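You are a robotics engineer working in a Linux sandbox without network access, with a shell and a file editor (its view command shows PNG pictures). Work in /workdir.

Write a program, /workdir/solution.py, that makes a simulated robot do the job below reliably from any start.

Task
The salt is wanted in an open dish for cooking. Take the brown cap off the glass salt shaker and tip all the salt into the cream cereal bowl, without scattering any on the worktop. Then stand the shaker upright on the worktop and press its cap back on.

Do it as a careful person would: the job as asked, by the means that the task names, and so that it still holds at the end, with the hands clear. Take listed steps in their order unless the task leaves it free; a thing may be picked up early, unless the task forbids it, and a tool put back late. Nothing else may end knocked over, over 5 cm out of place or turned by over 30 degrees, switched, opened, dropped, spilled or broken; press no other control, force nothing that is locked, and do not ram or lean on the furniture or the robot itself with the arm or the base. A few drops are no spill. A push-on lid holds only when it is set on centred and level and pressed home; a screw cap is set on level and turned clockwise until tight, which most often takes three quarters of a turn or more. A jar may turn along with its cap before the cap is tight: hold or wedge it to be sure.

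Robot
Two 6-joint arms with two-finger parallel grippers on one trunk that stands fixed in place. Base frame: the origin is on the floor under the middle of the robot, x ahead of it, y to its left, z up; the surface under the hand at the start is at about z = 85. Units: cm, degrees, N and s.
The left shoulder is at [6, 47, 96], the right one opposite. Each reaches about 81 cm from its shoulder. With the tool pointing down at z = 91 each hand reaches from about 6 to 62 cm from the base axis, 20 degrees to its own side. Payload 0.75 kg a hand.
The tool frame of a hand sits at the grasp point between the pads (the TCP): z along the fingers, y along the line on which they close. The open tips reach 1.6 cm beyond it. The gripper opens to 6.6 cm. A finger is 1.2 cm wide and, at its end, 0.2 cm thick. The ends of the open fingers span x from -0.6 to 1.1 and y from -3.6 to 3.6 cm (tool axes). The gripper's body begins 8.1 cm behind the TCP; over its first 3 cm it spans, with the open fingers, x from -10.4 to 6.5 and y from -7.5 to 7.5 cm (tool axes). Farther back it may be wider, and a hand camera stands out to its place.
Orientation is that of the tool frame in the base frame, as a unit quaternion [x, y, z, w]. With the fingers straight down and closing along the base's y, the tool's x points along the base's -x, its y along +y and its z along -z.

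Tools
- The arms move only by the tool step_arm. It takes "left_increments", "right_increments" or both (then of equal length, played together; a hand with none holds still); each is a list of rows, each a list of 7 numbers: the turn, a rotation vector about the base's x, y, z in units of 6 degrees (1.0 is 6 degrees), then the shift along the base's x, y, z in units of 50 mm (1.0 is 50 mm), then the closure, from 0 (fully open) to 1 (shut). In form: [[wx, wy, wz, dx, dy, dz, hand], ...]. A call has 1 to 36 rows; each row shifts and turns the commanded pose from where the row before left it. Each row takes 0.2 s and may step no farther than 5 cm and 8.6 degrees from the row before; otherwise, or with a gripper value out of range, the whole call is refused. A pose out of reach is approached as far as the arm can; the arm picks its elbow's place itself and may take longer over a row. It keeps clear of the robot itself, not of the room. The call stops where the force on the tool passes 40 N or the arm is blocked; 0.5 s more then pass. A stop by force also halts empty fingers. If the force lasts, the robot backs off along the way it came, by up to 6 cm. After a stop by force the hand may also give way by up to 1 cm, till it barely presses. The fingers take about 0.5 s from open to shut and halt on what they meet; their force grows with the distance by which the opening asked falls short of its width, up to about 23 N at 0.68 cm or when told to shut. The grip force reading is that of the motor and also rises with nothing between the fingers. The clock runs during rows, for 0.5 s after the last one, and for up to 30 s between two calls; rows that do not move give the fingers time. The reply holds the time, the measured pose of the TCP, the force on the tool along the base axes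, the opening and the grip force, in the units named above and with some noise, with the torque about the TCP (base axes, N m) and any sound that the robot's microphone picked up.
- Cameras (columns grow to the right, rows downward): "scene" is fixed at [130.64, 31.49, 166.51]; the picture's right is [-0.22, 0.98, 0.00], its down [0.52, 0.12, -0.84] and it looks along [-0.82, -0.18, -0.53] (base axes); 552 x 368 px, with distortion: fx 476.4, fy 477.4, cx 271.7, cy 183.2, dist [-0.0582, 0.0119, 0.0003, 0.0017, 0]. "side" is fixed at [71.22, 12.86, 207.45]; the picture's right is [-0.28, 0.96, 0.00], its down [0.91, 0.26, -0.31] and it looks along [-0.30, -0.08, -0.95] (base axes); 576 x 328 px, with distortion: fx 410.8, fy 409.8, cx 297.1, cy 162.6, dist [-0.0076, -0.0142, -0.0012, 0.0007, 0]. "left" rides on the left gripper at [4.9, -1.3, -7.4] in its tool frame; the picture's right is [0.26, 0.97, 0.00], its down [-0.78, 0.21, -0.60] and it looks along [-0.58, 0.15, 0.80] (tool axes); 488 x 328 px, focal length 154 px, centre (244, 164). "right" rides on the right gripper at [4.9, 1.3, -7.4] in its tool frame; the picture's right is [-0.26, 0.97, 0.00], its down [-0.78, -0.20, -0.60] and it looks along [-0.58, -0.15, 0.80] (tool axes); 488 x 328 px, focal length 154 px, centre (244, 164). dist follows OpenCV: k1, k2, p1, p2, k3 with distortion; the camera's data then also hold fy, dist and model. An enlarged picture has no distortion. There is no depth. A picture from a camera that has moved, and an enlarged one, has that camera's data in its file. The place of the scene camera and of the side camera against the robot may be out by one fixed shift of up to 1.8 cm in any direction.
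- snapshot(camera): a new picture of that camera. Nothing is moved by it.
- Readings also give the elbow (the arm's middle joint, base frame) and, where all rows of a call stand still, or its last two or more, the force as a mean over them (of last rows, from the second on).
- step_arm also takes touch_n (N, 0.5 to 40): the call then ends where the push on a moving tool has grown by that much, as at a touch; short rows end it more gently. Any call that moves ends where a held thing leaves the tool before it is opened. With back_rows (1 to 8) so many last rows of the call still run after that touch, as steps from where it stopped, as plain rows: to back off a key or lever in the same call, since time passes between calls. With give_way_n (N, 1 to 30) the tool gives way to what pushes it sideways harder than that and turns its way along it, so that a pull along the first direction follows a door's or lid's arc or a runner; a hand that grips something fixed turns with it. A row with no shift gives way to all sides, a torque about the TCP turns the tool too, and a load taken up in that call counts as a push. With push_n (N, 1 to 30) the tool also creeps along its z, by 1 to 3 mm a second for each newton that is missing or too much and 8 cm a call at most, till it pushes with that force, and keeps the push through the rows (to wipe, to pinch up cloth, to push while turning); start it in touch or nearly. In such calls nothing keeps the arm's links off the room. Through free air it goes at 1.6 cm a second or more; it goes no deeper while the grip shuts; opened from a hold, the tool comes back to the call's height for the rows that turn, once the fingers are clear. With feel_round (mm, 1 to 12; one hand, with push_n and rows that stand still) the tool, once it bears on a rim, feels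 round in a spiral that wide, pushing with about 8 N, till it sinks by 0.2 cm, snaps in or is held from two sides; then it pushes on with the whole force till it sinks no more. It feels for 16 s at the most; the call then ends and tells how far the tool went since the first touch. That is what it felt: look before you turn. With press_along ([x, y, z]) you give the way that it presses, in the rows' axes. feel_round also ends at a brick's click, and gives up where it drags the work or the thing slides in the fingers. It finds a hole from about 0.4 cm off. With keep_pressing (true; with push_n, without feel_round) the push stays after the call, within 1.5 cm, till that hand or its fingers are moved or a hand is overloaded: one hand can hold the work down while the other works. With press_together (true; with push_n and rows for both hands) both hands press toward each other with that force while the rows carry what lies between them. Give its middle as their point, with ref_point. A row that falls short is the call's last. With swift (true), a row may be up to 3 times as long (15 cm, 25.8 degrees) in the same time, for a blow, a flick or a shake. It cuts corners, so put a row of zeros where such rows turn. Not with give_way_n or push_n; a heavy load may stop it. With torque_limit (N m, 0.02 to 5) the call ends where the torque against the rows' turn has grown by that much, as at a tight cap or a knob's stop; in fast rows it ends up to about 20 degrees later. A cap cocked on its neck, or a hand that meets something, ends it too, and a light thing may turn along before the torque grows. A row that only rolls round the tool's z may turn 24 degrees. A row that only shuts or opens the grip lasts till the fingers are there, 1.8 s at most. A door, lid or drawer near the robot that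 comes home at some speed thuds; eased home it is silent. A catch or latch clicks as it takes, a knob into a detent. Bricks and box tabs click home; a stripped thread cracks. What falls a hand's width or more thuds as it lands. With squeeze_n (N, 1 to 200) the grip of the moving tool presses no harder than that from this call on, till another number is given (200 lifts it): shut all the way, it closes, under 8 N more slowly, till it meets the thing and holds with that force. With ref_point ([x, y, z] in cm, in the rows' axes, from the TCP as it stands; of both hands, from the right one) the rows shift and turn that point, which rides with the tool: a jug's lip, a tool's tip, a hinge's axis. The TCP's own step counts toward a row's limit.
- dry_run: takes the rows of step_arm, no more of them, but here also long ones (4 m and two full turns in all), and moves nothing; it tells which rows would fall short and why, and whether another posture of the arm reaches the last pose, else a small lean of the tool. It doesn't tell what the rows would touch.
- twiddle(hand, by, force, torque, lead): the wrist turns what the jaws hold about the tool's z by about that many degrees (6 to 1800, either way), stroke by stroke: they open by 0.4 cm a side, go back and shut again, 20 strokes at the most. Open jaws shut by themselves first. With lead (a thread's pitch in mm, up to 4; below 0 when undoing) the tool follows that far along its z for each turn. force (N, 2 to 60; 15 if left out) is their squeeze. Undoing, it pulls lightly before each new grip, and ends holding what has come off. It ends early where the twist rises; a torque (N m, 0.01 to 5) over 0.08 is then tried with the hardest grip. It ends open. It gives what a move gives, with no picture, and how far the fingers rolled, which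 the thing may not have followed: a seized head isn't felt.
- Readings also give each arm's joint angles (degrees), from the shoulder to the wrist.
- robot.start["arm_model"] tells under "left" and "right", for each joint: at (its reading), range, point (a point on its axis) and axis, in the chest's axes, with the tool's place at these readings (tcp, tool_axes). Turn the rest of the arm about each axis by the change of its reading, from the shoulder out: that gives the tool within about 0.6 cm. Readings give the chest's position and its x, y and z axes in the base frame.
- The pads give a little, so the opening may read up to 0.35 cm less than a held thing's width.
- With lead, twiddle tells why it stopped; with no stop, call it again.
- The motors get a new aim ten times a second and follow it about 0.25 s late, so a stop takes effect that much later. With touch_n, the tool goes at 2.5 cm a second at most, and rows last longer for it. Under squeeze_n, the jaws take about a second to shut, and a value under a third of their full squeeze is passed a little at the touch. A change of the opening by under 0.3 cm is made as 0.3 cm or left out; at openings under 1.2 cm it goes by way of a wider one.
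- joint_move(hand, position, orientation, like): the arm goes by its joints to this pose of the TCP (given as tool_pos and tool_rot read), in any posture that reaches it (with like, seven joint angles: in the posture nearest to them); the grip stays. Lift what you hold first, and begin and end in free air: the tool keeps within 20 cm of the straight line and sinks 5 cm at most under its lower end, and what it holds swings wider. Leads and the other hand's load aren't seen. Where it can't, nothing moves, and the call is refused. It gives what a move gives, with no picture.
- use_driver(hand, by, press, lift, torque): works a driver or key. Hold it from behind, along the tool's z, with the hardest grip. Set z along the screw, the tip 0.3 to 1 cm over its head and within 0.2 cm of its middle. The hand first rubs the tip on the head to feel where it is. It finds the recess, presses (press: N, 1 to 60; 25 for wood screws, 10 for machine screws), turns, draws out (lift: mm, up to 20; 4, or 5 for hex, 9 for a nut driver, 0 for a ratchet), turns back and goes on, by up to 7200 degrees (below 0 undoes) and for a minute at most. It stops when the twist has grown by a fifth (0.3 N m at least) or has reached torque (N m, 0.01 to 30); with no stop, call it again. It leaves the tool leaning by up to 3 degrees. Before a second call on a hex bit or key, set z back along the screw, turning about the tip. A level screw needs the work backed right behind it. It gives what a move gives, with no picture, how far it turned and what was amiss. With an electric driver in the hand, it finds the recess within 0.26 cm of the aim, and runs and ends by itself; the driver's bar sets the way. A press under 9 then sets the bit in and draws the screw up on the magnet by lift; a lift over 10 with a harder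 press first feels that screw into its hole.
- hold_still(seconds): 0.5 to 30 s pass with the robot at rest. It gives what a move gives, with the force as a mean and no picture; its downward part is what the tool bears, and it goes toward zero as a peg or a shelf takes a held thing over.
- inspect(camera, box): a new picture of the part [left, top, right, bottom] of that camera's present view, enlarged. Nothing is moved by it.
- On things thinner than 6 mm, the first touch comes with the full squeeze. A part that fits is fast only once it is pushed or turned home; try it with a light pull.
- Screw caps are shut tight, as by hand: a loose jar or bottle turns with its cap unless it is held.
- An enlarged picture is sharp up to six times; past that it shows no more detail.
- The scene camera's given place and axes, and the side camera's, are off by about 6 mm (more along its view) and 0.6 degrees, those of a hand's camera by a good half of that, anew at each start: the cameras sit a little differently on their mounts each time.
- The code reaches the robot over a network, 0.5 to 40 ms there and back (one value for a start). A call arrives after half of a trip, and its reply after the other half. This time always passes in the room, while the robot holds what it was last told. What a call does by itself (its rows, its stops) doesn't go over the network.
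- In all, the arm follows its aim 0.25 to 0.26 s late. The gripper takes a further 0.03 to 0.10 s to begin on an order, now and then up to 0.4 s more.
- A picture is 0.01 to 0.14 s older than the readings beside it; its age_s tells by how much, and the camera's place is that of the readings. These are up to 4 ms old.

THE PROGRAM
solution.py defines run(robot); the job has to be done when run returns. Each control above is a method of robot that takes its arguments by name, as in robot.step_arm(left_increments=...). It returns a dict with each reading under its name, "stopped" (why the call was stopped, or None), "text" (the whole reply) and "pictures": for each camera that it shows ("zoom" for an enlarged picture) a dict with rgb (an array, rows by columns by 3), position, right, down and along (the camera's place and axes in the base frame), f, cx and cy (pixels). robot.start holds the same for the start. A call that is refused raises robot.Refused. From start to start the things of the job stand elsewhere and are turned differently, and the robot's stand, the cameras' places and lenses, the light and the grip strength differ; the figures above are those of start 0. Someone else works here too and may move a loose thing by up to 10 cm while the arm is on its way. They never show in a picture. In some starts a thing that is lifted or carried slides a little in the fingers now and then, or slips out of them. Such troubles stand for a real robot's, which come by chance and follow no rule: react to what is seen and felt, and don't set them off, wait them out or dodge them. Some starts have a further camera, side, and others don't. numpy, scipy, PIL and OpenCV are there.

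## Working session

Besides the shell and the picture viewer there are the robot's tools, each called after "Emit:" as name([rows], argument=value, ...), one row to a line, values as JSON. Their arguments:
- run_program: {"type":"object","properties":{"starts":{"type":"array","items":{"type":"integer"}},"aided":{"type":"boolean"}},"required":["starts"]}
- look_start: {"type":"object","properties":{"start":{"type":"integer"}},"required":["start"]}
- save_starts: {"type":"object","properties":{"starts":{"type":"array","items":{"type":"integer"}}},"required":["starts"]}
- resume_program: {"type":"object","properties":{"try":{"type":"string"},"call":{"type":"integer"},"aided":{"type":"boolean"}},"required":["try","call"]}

Start 0 reads:
time_s: 0.0
left_tool_pos: [30.08, 46.95, 116.23]
left_tool_rot: [-0.001, 1.0, 0.0, -0.004]
left_ft_force: [0.3, 0.1, -0.6]
left_ft_torque: [0.01, -0.02, 0.04]
left_gripper_width: 6.59
left_finger_force: 0.0
left_joint angles: [0.1, -19.0, 0.0, 89.7, 0.0, 109.7, 0.1]
left_elbow: [1.91, 46.99, 126.3]
right_tool_pos: [30.95, -17.34, 116.52]
right_tool_rot: [0.0, 1.0, -0.004, -0.003]
right_ft_force: [-0.3, -1.0, -0.7]
right_ft_torque: [0.02, 0.03, -0.01]
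right_gripper_width: 6.59
right_finger_force: 0.1
right_joint angles: [50.0, 10.9, 0.0, 55.2, 0.0, 114.4, 49.9]
right_elbow: [13.4, -38.22, 124.29]
chest position: [-0.0, -0.01, 96.0]
chest axes: [[1.0, -0.0002, 0.0], [0.0002, 1.0, 0.0], [0.0, 0.0, 1.0]]
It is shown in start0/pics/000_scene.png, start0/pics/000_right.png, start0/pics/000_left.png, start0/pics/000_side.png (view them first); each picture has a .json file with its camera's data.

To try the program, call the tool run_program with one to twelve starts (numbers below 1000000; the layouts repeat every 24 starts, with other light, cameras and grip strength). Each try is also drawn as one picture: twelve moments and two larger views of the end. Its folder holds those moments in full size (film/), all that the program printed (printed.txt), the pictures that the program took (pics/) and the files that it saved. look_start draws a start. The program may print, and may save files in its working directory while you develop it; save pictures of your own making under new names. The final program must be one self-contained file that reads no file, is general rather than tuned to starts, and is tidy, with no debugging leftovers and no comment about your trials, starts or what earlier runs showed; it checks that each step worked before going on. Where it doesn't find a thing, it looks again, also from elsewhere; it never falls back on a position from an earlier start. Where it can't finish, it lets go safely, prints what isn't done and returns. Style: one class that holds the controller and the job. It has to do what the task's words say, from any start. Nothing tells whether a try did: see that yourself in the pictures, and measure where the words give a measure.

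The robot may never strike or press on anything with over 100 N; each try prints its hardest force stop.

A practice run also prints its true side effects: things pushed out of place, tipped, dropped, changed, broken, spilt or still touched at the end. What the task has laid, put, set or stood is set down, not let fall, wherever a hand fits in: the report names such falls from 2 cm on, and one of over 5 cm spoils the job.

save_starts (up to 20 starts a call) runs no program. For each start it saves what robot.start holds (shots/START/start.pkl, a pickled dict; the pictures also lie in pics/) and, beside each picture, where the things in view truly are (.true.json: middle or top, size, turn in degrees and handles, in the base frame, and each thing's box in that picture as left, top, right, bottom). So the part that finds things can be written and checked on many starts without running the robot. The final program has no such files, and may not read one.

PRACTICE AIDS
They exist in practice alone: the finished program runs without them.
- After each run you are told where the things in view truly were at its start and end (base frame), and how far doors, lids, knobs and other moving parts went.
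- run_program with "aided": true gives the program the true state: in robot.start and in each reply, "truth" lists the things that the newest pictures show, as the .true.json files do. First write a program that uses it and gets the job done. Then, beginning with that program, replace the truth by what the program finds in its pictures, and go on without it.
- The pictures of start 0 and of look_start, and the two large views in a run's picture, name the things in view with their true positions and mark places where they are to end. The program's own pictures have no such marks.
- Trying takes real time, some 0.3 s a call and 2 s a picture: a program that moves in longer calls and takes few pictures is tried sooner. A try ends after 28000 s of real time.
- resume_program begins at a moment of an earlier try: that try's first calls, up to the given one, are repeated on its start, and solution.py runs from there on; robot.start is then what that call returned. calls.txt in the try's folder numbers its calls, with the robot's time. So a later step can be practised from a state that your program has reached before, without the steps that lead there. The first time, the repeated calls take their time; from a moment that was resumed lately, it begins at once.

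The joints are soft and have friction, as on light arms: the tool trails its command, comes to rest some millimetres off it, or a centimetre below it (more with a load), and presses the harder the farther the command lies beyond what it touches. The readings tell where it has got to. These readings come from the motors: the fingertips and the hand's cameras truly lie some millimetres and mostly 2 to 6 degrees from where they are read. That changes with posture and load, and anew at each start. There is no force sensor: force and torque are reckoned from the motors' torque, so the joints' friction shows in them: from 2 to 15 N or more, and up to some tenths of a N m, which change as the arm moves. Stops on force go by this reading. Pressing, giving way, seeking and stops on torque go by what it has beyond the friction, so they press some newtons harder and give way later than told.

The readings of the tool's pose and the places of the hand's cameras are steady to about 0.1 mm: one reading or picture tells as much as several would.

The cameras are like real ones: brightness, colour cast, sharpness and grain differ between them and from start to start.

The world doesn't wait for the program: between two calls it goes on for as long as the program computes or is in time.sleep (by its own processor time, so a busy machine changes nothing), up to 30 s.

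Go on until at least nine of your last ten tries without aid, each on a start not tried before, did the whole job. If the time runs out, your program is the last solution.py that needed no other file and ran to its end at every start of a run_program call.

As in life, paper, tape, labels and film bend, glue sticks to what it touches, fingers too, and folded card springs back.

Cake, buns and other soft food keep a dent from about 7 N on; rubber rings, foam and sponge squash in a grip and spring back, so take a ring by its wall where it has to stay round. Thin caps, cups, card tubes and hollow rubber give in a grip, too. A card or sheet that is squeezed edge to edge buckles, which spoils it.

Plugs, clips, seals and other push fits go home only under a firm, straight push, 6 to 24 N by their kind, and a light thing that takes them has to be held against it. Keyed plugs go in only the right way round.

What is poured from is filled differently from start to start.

```bash
cd /workdir; ls -laR . | head -50; cat start0/pics/*.json; nproc; free -g; python3 -c "import numpy, scipy, cv2, PIL; print(numpy.__version__, scipy.__version__, cv2.__version__, PIL.__version__)"; python3 --version
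```

```text
.:
total 16
drwxr-xr-x  4 agent agent 4096 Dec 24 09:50 .
drwxr-xr-x 22 root  root  4096 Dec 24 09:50 ..
drwxr-xr-x  2 agent agent 4096 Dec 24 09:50 pics
drwxr-xr-x  3 agent agent 4096 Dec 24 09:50 start0

./pics:
total 8
drwxr-xr-x 2 agent agent 4096 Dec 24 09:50 .
drwxr-xr-x 4 agent agent 4096 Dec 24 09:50 ..

./start0:
total 12
drwxr-xr-x 3 agent agent 4096 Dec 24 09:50 .
drwxr-xr-x 4 agent agent 4096 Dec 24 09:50 ..
drwxr-xr-x 2 agent agent 4096 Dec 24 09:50 pics

./start0/pics:
total 1060
drwxr-xr-x 2 agent agent   4096 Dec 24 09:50 .
drwxr-xr-x 3 agent agent   4096 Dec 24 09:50 ..
-rw-r--r-- 1 agent agent    195 Jan  1  1970 000_left.json
-rw-r--r-- 1 agent agent 236308 Jan  1  1970 000_left.png
-rw-r--r-- 1 agent agent    197 Jan  1  1970 000_right.json
-rw-r--r-- 1 agent agent 264322 Jan  1  1970 000_right.png
-rw-r--r-- 1 agent agent    273 Jan  1  1970 000_scene.json
-rw-r--r-- 1 agent agent 261886 Jan  1  1970 000_scene.png
-rw-r--r-- 1 agent agent    275 Jan  1  1970 000_side.json
-rw-r--r-- 1 agent agent 290822 Jan  1  1970 000_side.png
{"position": [25.21, 45.66, 123.62], "right": [-0.2575, 0.9663, 0.004], "down": [0.7798, 0.2053, 0.5913], "along": [0.5706, 0.1554, -0.8065], "f": 153.8, "cx": 244.0, "cy": 164.0, "age_s": 0.034}{"position": [26.0, -16.08, 123.94], "right": [0.2555, 0.9668, -0.007], "down": [0.7793, -0.2017, 0.5933], "along": [0.5721, -0.1571, -0.8049], "f": 153.8, "cx": 244.0, "cy": 164.0, "age_s": 0.045}{"position": [130.64, 31.49, 166.51], "right": [-0.2188, 0.9758, 0.0], "down": [0.5219, 0.117, -0.845], "along": [-0.8245, -0.1849, -0.5348], "f": 476.4, "cx": 271.7, "cy": 183.2, "fy": 477.4, "dist": [-0.0582, 0.0119, 0.0003, 0.0017, 0], "model": "radial", "age_s": 0.034}{"position": [71.22, 12.86, 207.45], "right": [-0.2755, 0.9613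, 0.0], "down": [0.9146, 0.2621, -0.3078], "along": [-0.2959, -0.0848, -0.9515], "f": 410.8, "cx": 297.1, "cy": 162.6, "fy": 409.8, "dist": [-0.0076, -0.0142, -0.0012, 0.0007, 0], "model": "radial", "age_s": 0.02}2
               total        used        free      shared  buff/cache   available
Mem:               3           0           3           0           0           3
Swap:              0           0           0
2.3.5 1.16.1 4.12.0 12.3.0
Python 3.13.15
```

View /workdir/start0/pics/000_scene.png

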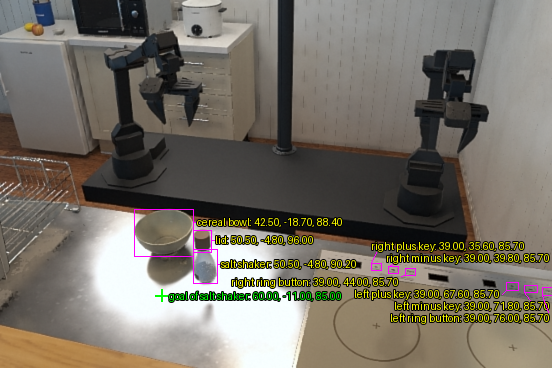

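View /workdir/start0/pics/000_side.png

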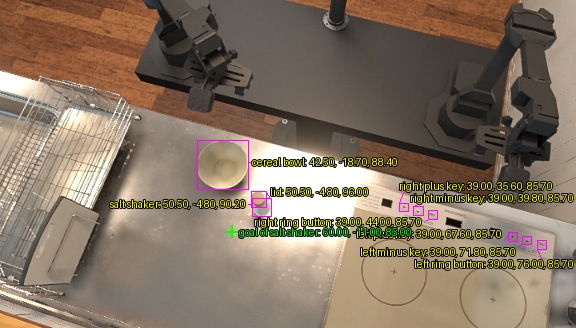

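View /workdir/start0/pics/000_left.png

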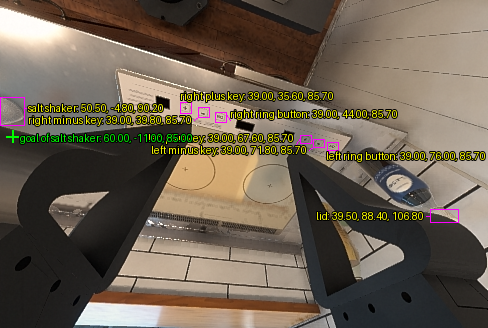

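View /workdir/start0/pics/000_right.png

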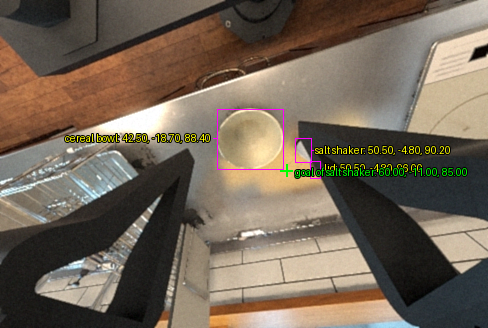

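Emit:
save_starts(starts=[0,1,2,3,4,5,6,7,8,9,10,11,12,13,14,15,16,17,18,19])

```text
shots/0: start.pkl, pics/000_scene.true.json, pics/000_right.true.json, pics/000_left.true.json, pics/000_side.true.json
shots/1: start.pkl, pics/000_scene.true.json, pics/000_right.true.json, pics/000_left.true.json, pics/000_side.true.json
shots/2: start.pkl, pics/000_scene.true.json, pics/000_right.true.json, pics/000_left.true.json, pics/000_side.true.json
shots/3: start.pkl, pics/000_scene.true.json, pics/000_right.true.json, pics/000_left.true.json, pics/000_side.true.json
shots/4: start.pkl, pics/000_scene.true.json, pics/000_right.true.json, pics/000_left.true.json, pics/000_side.true.json
shots/5: start.pkl, pics/000_scene.true.json, pics/000_right.true.json, pics/000_left.true.json, pics/000_side.true.json
shots/6: start.pkl, pics/000_scene.true.json, pics/000_right.true.json, pics/000_left.true.json, pics/000_side.true.json
shots/7: start.pkl, pics/000_scene.true.json, pics/000_right.true.json, pics/000_left.true.json, pics/000_side.true.json
shots/8: start.pkl, pics/000_scene.true.json, pics/000_right.true.json, pics/000_left.true.json, pics/000_side.true.json
shots/9: start.pkl, pics/000_scene.true.json, pics/000_right.true.json, pics/000_left.true.json, pics/000_side.true.json
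shots/10: start.pkl, pics/000_scene.true.json, pics/000_right.true.json, pics/000_left.true.json, pics/000_side.true.json
shots/11: start.pkl, pics/000_scene.true.json, pics/000_right.true.json, pics/000_left.true.json, pics/000_side.true.json
shots/12: start.pkl, pics/000_scene.true.json, pics/000_right.true.json, pics/000_left.true.json, pics/000_side.true.json
shots/13: start.pkl, pics/000_scene.true.json, pics/000_right.true.json, pics/000_left.true.json, pics/000_side.true.json
shots/14: start.pkl, pics/000_scene.true.json, pics/000_right.true.json, pics/000_left.true.json, pics/000_side.true.json
shots/15: start.pkl, pics/000_scene.true.json, pics/000_right.true.json, pics/000_left.true.json, pics/000_side.true.json
shots/16: start.pkl, pics/000_scene.true.json, pics/000_right.true.json, pics/000_left.true.json, pics/000_side.true.json
shots/17: start.pkl, pics/000_scene.true.json, pics/000_right.true.json, pics/000_left.true.json, pics/000_side.true.json
shots/18: start.pkl, pics/000_scene.true.json, pics/000_right.true.json, pics/000_left.true.json, pics/000_side.true.json
shots/19: start.pkl, pics/000_scene.true.json, pics/000_right.true.json, pics/000_left.true.json, pics/000_side.true.json
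```

```bash
cd /workdir; ls shots/0 shots/0/pics; cat shots/0/pics/*.true.json; python3 -c "
import pickle
s=pickle.load(open('shots/0/start.pkl','rb'))
for k,v in s.items():
    if k=='pictures':
        for c,p in v.items(): print(c,{a:(b.shape if a=='rgb' else b) for a,b in p.items()})
    else: print(k,repr(v))
"
```

```text
shots/0:
pics
start.pkl

shots/0/pics:
000_left.json
000_left.png
000_left.true.json
000_right.json
000_right.png
000_right.true.json
000_scene.json
000_scene.png
000_scene.true.json
000_side.json
000_side.png
000_side.true.json
{"time_s": 0.0, "things": [{"name": "salt shaker", "centre": [50.5, -4.8, 90.2], "size": [5.6, 5.6, 10.4], "yaw": 1.0, "tilt": 0, "foot_top_z": [85.0, 95.4], "box": [0, 97, 24, 125]}, {"name": "cereal bowl", "centre": [42.5, -18.7, 88.4], "size": [15.0, 14.8, 6.8], "yaw": -103.0, "tilt": 0, "foot_top_z": [85.0, 91.8]}, {"name": "middle worktop", "top": [60.0, -11.0, 85.0], "size": [54.0, 52.0], "yaw": -90.0}, {"name": "lid", "centre": [50.5, -4.8, 96.0], "size": [3.7, 3.7, 3.6], "yaw": 1.0, "tilt": 0, "foot_top_z": [94.2, 97.8]}, {"name": "right ring button", "centre": [39.0, 44.0, 85.7], "handles": [[39.0, 44.0, 85.8]], "moves": "slides", "axis": [0.0, 0.0, -1.0], "now": -0.0, "shut_open": [0.0, 0.2], "box": [215, 112, 226, 122]}, {"name": "right minus key", "centre": [39.0, 39.8, 85.7], "handles": [[39.0, 39.8, 85.8]], "moves": "slides", "axis": [0.0, 0.0, -1.0], "now": -0.0, "shut_open": [0.0, 0.2], "box": [198, 107, 209, 117]}, {"name": "right plus key", "centre": [39.0, 35.6, 85.7], "handles": [[39.0, 35.6, 85.8]], "moves": "slides", "axis": [0.0, 0.0, -1.0], "now": -0.0, "shut_open": [0.0, 0.2], "box": [180, 102, 191, 113]}, {"name": "left plus key", "centre": [39.0, 67.6, 85.7], "handles": [[39.0, 67.6, 85.8]], "moves":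 "slides", "axis": [0.0, 0.0, -1.0], "now": -0.0, "shut_open": [0.0, 0.2], "box": [300, 135, 311, 143]}, {"name": "left minus key", "centre": [39.0, 71.8, 85.7], "handles": [[39.0, 71.8, 85.8]], "moves": "slides", "axis": [0.0, 0.0, -1.0], "now": -0.0, "shut_open": [0.0, 0.2], "box": [313, 139, 324, 147]}, {"name": "left ring button", "centre": [39.0, 76.0, 85.7], "handles": [[39.0, 76.0, 85.8]], "moves": "slides", "axis": [0.0, 0.0, -1.0], "now": -0.0, "shut_open": [0.0, 0.2], "box": [327, 142, 338, 150]}, {"name": "lid", "centre": [39.5, 88.4, 106.8], "size": [3.3, 3.3, 2.1], "yaw": -18.0, "tilt": 0, "foot_top_z": [105.7, 107.8], "box": [430, 209, 458, 222]}]}{"time_s": 0.0, "things": [{"name": "salt shaker", "centre": [50.5, -4.8, 90.2], "size": [5.6, 5.6, 10.4], "yaw": 1.0, "tilt": 0, "foot_top_z": [85.0, 95.4], "box": [295, 138, 311, 162]}, {"name": "cereal bowl", "centre": [42.5, -18.7, 88.4], "size": [15.0, 14.8, 6.8], "yaw": -103.0, "tilt": 0, "foot_top_z": [85.0, 91.8], "box": [217, 109, 283, 169]}, {"name": "middle worktop", "top": [60.0, -11.0, 85.0], "size": [54.0, 52.0], "yaw": -90.0}, {"name": "lid", "centre": [50.5, -4.8, 96.0], "size": [3.7, 3.7, 3.6], "yaw": 1.0, "tilt": 0, "foot_top_z": [94.2, 97.8], "box": [310, 161, 320, 178]}, {"name": "right ring button", "centre": [39.0, 44.0, 85.7], "handles": [[39.0, 44.0, 85.8]], "moves": "slides", "axis": [0.0, 0.0, -1.0], "now": -0.0, "shut_open": [0.0, 0.2]}, {"name": "right minus key", "centre": [39.0, 39.8, 85.7], "handles": [[39.0, 39.8, 85.8]], "moves": "slides", "axis": [0.0, 0.0, -1.0], "now": -0.0, "shut_open": [0.0, 0.2]}, {"name": "right plus key", "centre": [39.0, 35.6, 85.7], "handles": [[39.0, 35.6, 85.8]], "moves": "slides", "axis": [0.0, 0.0, -1.0], "now": -0.0, "shut_open": [0.0, 0.2]}, {"name":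 "left plus key", "centre": [39.0, 67.6, 85.7], "handles": [[39.0, 67.6, 85.8]], "moves": "slides", "axis": [0.0, 0.0, -1.0], "now": -0.0, "shut_open": [0.0, 0.2]}, {"name": "left minus key", "centre": [39.0, 71.8, 85.7], "handles": [[39.0, 71.8, 85.8]], "moves": "slides", "axis": [0.0, 0.0, -1.0], "now": -0.0, "shut_open": [0.0, 0.2]}, {"name": "left ring button", "centre": [39.0, 76.0, 85.7], "handles": [[39.0, 76.0, 85.8]], "moves": "slides", "axis": [0.0, 0.0, -1.0], "now": -0.0, "shut_open": [0.0, 0.2]}, {"name": "lid", "centre": [39.5, 88.4, 106.8], "size": [3.3, 3.3, 2.1], "yaw": -18.0, "tilt": 0, "foot_top_z": [105.7, 107.8]}]}{"time_s": 0.0, "things": [{"name": "salt shaker", "centre": [50.5, -4.8, 90.2], "size": [5.6, 5.6, 10.4], "yaw": 1.0, "tilt": 0, "foot_top_z": [85.0, 95.4], "box": [193, 249, 217, 283]}, {"name": "cereal bowl", "centre": [42.5, -18.7, 88.4], "size": [15.0, 14.8, 6.8], "yaw": -103.0, "tilt": 0, "foot_top_z": [85.0, 91.8], "box": [134, 209, 193, 256]}, {"name": "middle worktop", "top": [60.0, -11.0, 85.0], "size": [54.0, 52.0], "yaw": -90.0}, {"name": "lid", "centre": [50.5, -4.8, 96.0], "size": [3.7, 3.7, 3.6], "yaw": 1.0, "tilt": 0, "foot_top_z": [94.2, 97.8], "box": [193, 230, 211, 252]}, {"name": "right ring button", "centre": [39.0, 44.0, 85.7], "handles": [[39.0, 44.0, 85.8]], "moves": "slides", "axis": [0.0, 0.0, -1.0], "now": -0.0, "shut_open": [0.0, 0.2], "box": [405, 268, 415, 275]}, {"name": "right minus key", "centre": [39.0, 39.8, 85.7], "handles": [[39.0, 39.8, 85.8]], "moves": "slides", "axis": [0.0, 0.0, -1.0], "now": -0.0, "shut_open": [0.0, 0.2], "box": [388, 266, 398, 273]}, {"name": "right plus key", "centre": [39.0, 35.6, 85.7], "handles": [[39.0, 35.6, 85.8]], "moves": "slides", "axis": [0.0, 0.0, -1.0], "now": -0.0, "shut_open":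 [0.0, 0.2], "box": [371, 263, 381, 270]}, {"name": "left plus key", "centre": [39.0, 67.6, 85.7], "handles": [[39.0, 67.6, 85.8]], "moves": "slides", "axis": [0.0, 0.0, -1.0], "now": -0.0, "shut_open": [0.0, 0.2], "box": [506, 282, 518, 290]}, {"name": "left minus key", "centre": [39.0, 71.8, 85.7], "handles": [[39.0, 71.8, 85.8]], "moves": "slides", "axis": [0.0, 0.0, -1.0], "now": -0.0, "shut_open": [0.0, 0.2], "box": [524, 285, 537, 292]}, {"name": "left ring button", "centre": [39.0, 76.0, 85.7], "handles": [[39.0, 76.0, 85.8]], "moves": "slides", "axis": [0.0, 0.0, -1.0], "now": -0.0, "shut_open": [0.0, 0.2], "box": [542, 287, 555, 295]}, {"name": "lid", "centre": [39.5, 88.4, 106.8], "size": [3.3, 3.3, 2.1], "yaw": -18.0, "tilt": 0, "foot_top_z": [105.7, 107.8]}]}{"time_s": 0.0, "things": [{"name": "salt shaker", "centre": [50.5, -4.8, 90.2], "size": [5.6, 5.6, 10.4], "yaw": 1.0, "tilt": 0, "foot_top_z": [85.0, 95.4], "box": [252, 198, 271, 216]}, {"name": "cereal bowl", "centre": [42.5, -18.7, 88.4], "size": [15.0, 14.8, 6.8], "yaw": -103.0, "tilt": 0, "foot_top_z": [85.0, 91.8], "box": [197, 140, 248, 189]}, {"name": "middle worktop", "top": [60.0, -11.0, 85.0], "size": [54.0, 52.0], "yaw": -90.0}, {"name": "lid", "centre": [50.5, -4.8, 96.0], "size": [3.7, 3.7, 3.6], "yaw": 1.0, "tilt": 0, "foot_top_z": [94.2, 97.8], "box": [251, 191, 266, 207]}, {"name": "right ring button", "centre": [39.0, 44.0, 85.7], "handles": [[39.0, 44.0, 85.8]], "moves": "slides", "axis": [0.0, 0.0, -1.0], "now": -0.0, "shut_open": [0.0, 0.2], "box": [428, 210, 437, 219]}, {"name": "right minus key", "centre": [39.0, 39.8, 85.7], "handles": [[39.0, 39.8, 85.8]], "moves": "slides", "axis": [0.0, 0.0, -1.0], "now": -0.0, "shut_open": [0.0, 0.2], "box": [413, 206, 423, 215]}, {"name": "right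 plus key", "centre": [39.0, 35.6, 85.7], "handles": [[39.0, 35.6, 85.8]], "moves": "slides", "axis": [0.0, 0.0, -1.0], "now": -0.0, "shut_open": [0.0, 0.2], "box": [399, 203, 408, 211]}, {"name": "left plus key", "centre": [39.0, 67.6, 85.7], "handles": [[39.0, 67.6, 85.8]], "moves": "slides", "axis": [0.0, 0.0, -1.0], "now": -0.0, "shut_open": [0.0, 0.2], "box": [508, 232, 517, 241]}, {"name": "left minus key", "centre": [39.0, 71.8, 85.7], "handles": [[39.0, 71.8, 85.8]], "moves": "slides", "axis": [0.0, 0.0, -1.0], "now": -0.0, "shut_open": [0.0, 0.2], "box": [522, 236, 531, 244]}, {"name": "left ring button", "centre": [39.0, 76.0, 85.7], "handles": [[39.0, 76.0, 85.8]], "moves": "slides", "axis": [0.0, 0.0, -1.0], "now": -0.0, "shut_open": [0.0, 0.2], "box": [537, 240, 546, 249]}, {"name": "lid", "centre": [39.5, 88.4, 106.8], "size": [3.3, 3.3, 2.1], "yaw": -18.0, "tilt": 0, "foot_top_z": [105.7, 107.8]}]}stopped None
text 'time_s: 0.0\nleft_tool_pos: [30.08, 46.95, 116.23]\nleft_tool_rot: [-0.001, 1.0, 0.0, -0.004]\nleft_ft_force: [0.3, 0.1, -0.6]\nleft_ft_torque: [0.01, -0.02, 0.04]\nleft_gripper_width: 6.59\nleft_finger_force: 0.0\nleft_joint angles: [0.1, -19.0, 0.0, 89.7, 0.0, 109.7, 0.1]\nleft_elbow: [1.91, 46.99, 126.3]\nright_tool_pos: [30.95, -17.34, 116.52]\nright_tool_rot: [0.0, 1.0, -0.004, -0.003]\nright_ft_force: [-0.3, -1.0, -0.7]\nright_ft_torque: [0.02, 0.03, -0.01]\nright_gripper_width: 6.59\nright_finger_force: 0.1\nright_joint angles: [50.0, 10.9, 0.0, 55.2, 0.0, 114.4, 49.9]\nright_elbow: [13.4, -38.22, 124.29]\nchest position: [-0.0, -0.01, 96.0]\nchest axes: [[1.0, -0.0002, 0.0], [0.0002, 1.0, 0.0], [0.0, 0.0, 1.0]]'
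time_s 0.0
left_tool_pos [30.08, 46.95, 116.23]
left_tool_rot [-0.001, 1.0, 0.0, -0.004]
left_ft_force [0.3, 0.1, -0.6]
left_ft_torque [0.01, -0.02, 0.04]
left_gripper_width 6.59
left_finger_force 0.0
left_joint angles [0.1, -19.0, 0.0, 89.7, 0.0, 109.7, 0.1]
left_elbow [1.91, 46.99, 126.3]
right_tool_pos [30.95, -17.34, 116.52]
right_tool_rot [0.0, 1.0, -0.004, -0.003]
right_ft_force [-0.3, -1.0, -0.7]
right_ft_torque [0.02, 0.03, -0.01]
right_gripper_width 6.59
right_finger_force 0.1
right_joint angles [50.0, 10.9, 0.0, 55.2, 0.0, 114.4, 49.9]
right_elbow [13.4, -38.22, 124.29]
chest position [-0.0, -0.01, 96.0]
chest axes [[1.0, -0.0002, 0.0], [0.0002, 1.0, 0.0], [0.0, 0.0, 1.0]]
scene {'position': array([130.64,  31.49, 166.51]), 'right': array([-0.2188,  0.9758,  0.    ]), 'down': array([ 0.5219,  0.117 , -0.845 ]), 'along': array([-0.8245, -0.1849, -0.5348]), 'f': 476.4, 'cx': 271.7, 'cy': 183.2, 'fy': 477.4, 'dist': array([-0.0582,  0.0119,  0.0003,  0.0017,  0.    ]), 'model': 'radial', 'age_s': 0.034, 'rgb': (368, 552, 3)}
right {'position': array([ 26.  , -16.08, 123.94]), 'right': array([ 0.2555,  0.9668, -0.007 ]), 'down': array([ 0.7793, -0.2017,  0.5933]), 'along': array([ 0.5721, -0.1571, -0.8049]), 'f': 153.8, 'cx': 244.0, 'cy': 164.0, 'age_s': 0.045, 'rgb': (328, 488, 3)}
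left {'position': array([ 25.21,  45.66, 123.62]), 'right': array([-0.2575,  0.9663,  0.004 ]), 'down': array([0.7798, 0.2053, 0.5913]), 'along': array([ 0.5706,  0.1554, -0.8065]), 'f': 153.8, 'cx': 244.0, 'cy': 164.0, 'age_s': 0.034, 'rgb': (328, 488, 3)}
side {'position': array([ 71.22,  12.86, 207.45]), 'right': array([-0.2755,  0.9613,  0.    ]), 'down': array([ 0.9146,  0.2621, -0.3078]), 'along': array([-0.2959, -0.0848, -0.9515]), 'f': 410.8, 'cx': 297.1, 'cy': 162.6, 'fy': 409.8, 'dist': array([-0.0076, -0.0142, -0.0012,  0.0007,  0.    ]), 'model': 'radial', 'age_s': 0.02, 'rgb': (328, 576, 3)}
arm_model {'left': {'at': [0.09, -18.98, 0.0, 89.72, 0.0, 109.67, 0.14], 'range': [[-175.0, 175.0], [-104.0, 70.0], [0.0, 0.0], [2.0, 178.0], [-175.0, 175.0], [-105.0, 126.0], [-175.0, 175.0]], 'point': [[6.0, 47.0, -4.81], [6.0, 47.0, 0.0], [6.0, 47.0, 0.0], [1.87, 47.01, 30.31], [20.75, 46.98, 36.9], [30.19, 46.96, 40.2], [30.12, 46.96, 29.73]], 'axis': [[0.0, 0.0, -1.0], [0.0015, 1.0, 0.0], [0.0, 0.0, 0.0], [0.0015, 1.0, 0.0], [-0.944, 0.0014, -0.3299], [0.0015, 1.0, 0.0001], [0.0071, -0.0001, 1.0]], 'slides': [False, False, False, False, False, False, False], 'tcp': [30.06, 46.97, 20.23], 'tool_axes': [[-1.0, -0.0018, 0.0063], [-0.0018, 1.0, 0.0001], [-0.0063, 0.0001, -1.0]]}, 'right': {'at': [49.97, 10.87, 0.0, 55.22, -0.03, 114.44, 49.86], 'range': [[-175.0, 175.0], [-104.0, 70.0], [0.0, 0.0], [2.0, 178.0], [-175.0, 175.0], [-105.0, 126.0], [-175.0, 175.0]], 'point': [[6.0, -47.0, -4.8], [6.0, -47.0, 0.0], [6.0, -47.0, 0.0], [13.4, -38.19, 28.34], [25.16, -24.19, 36.45], [31.04, -17.19, 40.5], [30.98, -17.27, 30.03]], 'axis': [[0.0, 0.0, 1.0], [-0.7657, 0.6432, 0.0], [0.0, 0.0, 0.0], [-0.7657, 0.6432, 0.0], [0.588, 0.7, 0.4053], [-0.7656, 0.6433, -0.0005], [-0.0055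, -0.0073, -1.0]], 'slides': [False, False, False, False, False, False, False], 'tcp': [30.94, -17.34, 20.53], 'tool_axes': [[-1.0, -0.001, 0.0047], [-0.001, 1.0, -0.0073], [-0.0047, -0.0073, -1.0]]}}
```

Emit:
save_starts(starts=[20,21,22,23,24,25,26,27,28,29,30,31,32,33,34,35,36,37,38,39])

```text
shots/20: start.pkl, pics/000_scene.true.json, pics/000_right.true.json, pics/000_left.true.json, pics/000_side.true.json
shots/21: start.pkl, pics/000_scene.true.json, pics/000_right.true.json, pics/000_left.true.json, pics/000_side.true.json
shots/22: start.pkl, pics/000_scene.true.json, pics/000_right.true.json, pics/000_left.true.json, pics/000_side.true.json
shots/23: start.pkl, pics/000_scene.true.json, pics/000_right.true.json, pics/000_left.true.json, pics/000_side.true.json
shots/24: start.pkl, pics/000_scene.true.json, pics/000_right.true.json, pics/000_left.true.json, pics/000_side.true.json
shots/25: start.pkl, pics/000_scene.true.json, pics/000_right.true.json, pics/000_left.true.json, pics/000_side.true.json
shots/26: start.pkl, pics/000_scene.true.json, pics/000_right.true.json, pics/000_left.true.json, pics/000_side.true.json
shots/27: start.pkl, pics/000_scene.true.json, pics/000_right.true.json, pics/000_left.true.json, pics/000_side.true.json
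shots/28: start.pkl, pics/000_scene.true.json, pics/000_right.true.json, pics/000_left.true.json, pics/000_side.true.json
shots/29: start.pkl, pics/000_scene.true.json, pics/000_right.true.json, pics/000_left.true.json, pics/000_side.true.json
shots/30: start.pkl, pics/000_scene.true.json, pics/000_right.true.json, pics/000_left.true.json, pics/000_side.true.json
shots/31: start.pkl, pics/000_scene.true.json, pics/000_right.true.json, pics/000_left.true.json, pics/000_side.true.json
shots/32: start.pkl, pics/000_scene.true.json, pics/000_right.true.json, pics/000_left.true.json, pics/000_side.true.json
shots/33: start.pkl, pics/000_scene.true.json, pics/000_right.true.json, pics/000_left.true.json, pics/000_side.true.json
shots/34: start.pkl, pics/000_scene.true.json, pics/000_right.true.json, pics/000_left.true.json, pics/000_side.true.json
shots/35: start.pkl, pics/000_scene.true.json, pics/000_right.true.json, pics/000_left.true.json, pics/000_side.true.json
shots/36: start.pkl, pics/000_scene.true.json, pics/000_right.true.json, pics/000_left.true.json, pics/000_side.true.json
shots/37: start.pkl, pics/000_scene.true.json, pics/000_right.true.json, pics/000_left.true.json, pics/000_side.true.json
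shots/38: start.pkl, pics/000_scene.true.json, pics/000_right.true.json, pics/000_left.true.json, pics/000_side.true.json
shots/39: start.pkl, pics/000_scene.true.json, pics/000_right.true.json, pics/000_left.true.json, pics/000_side.true.json
```

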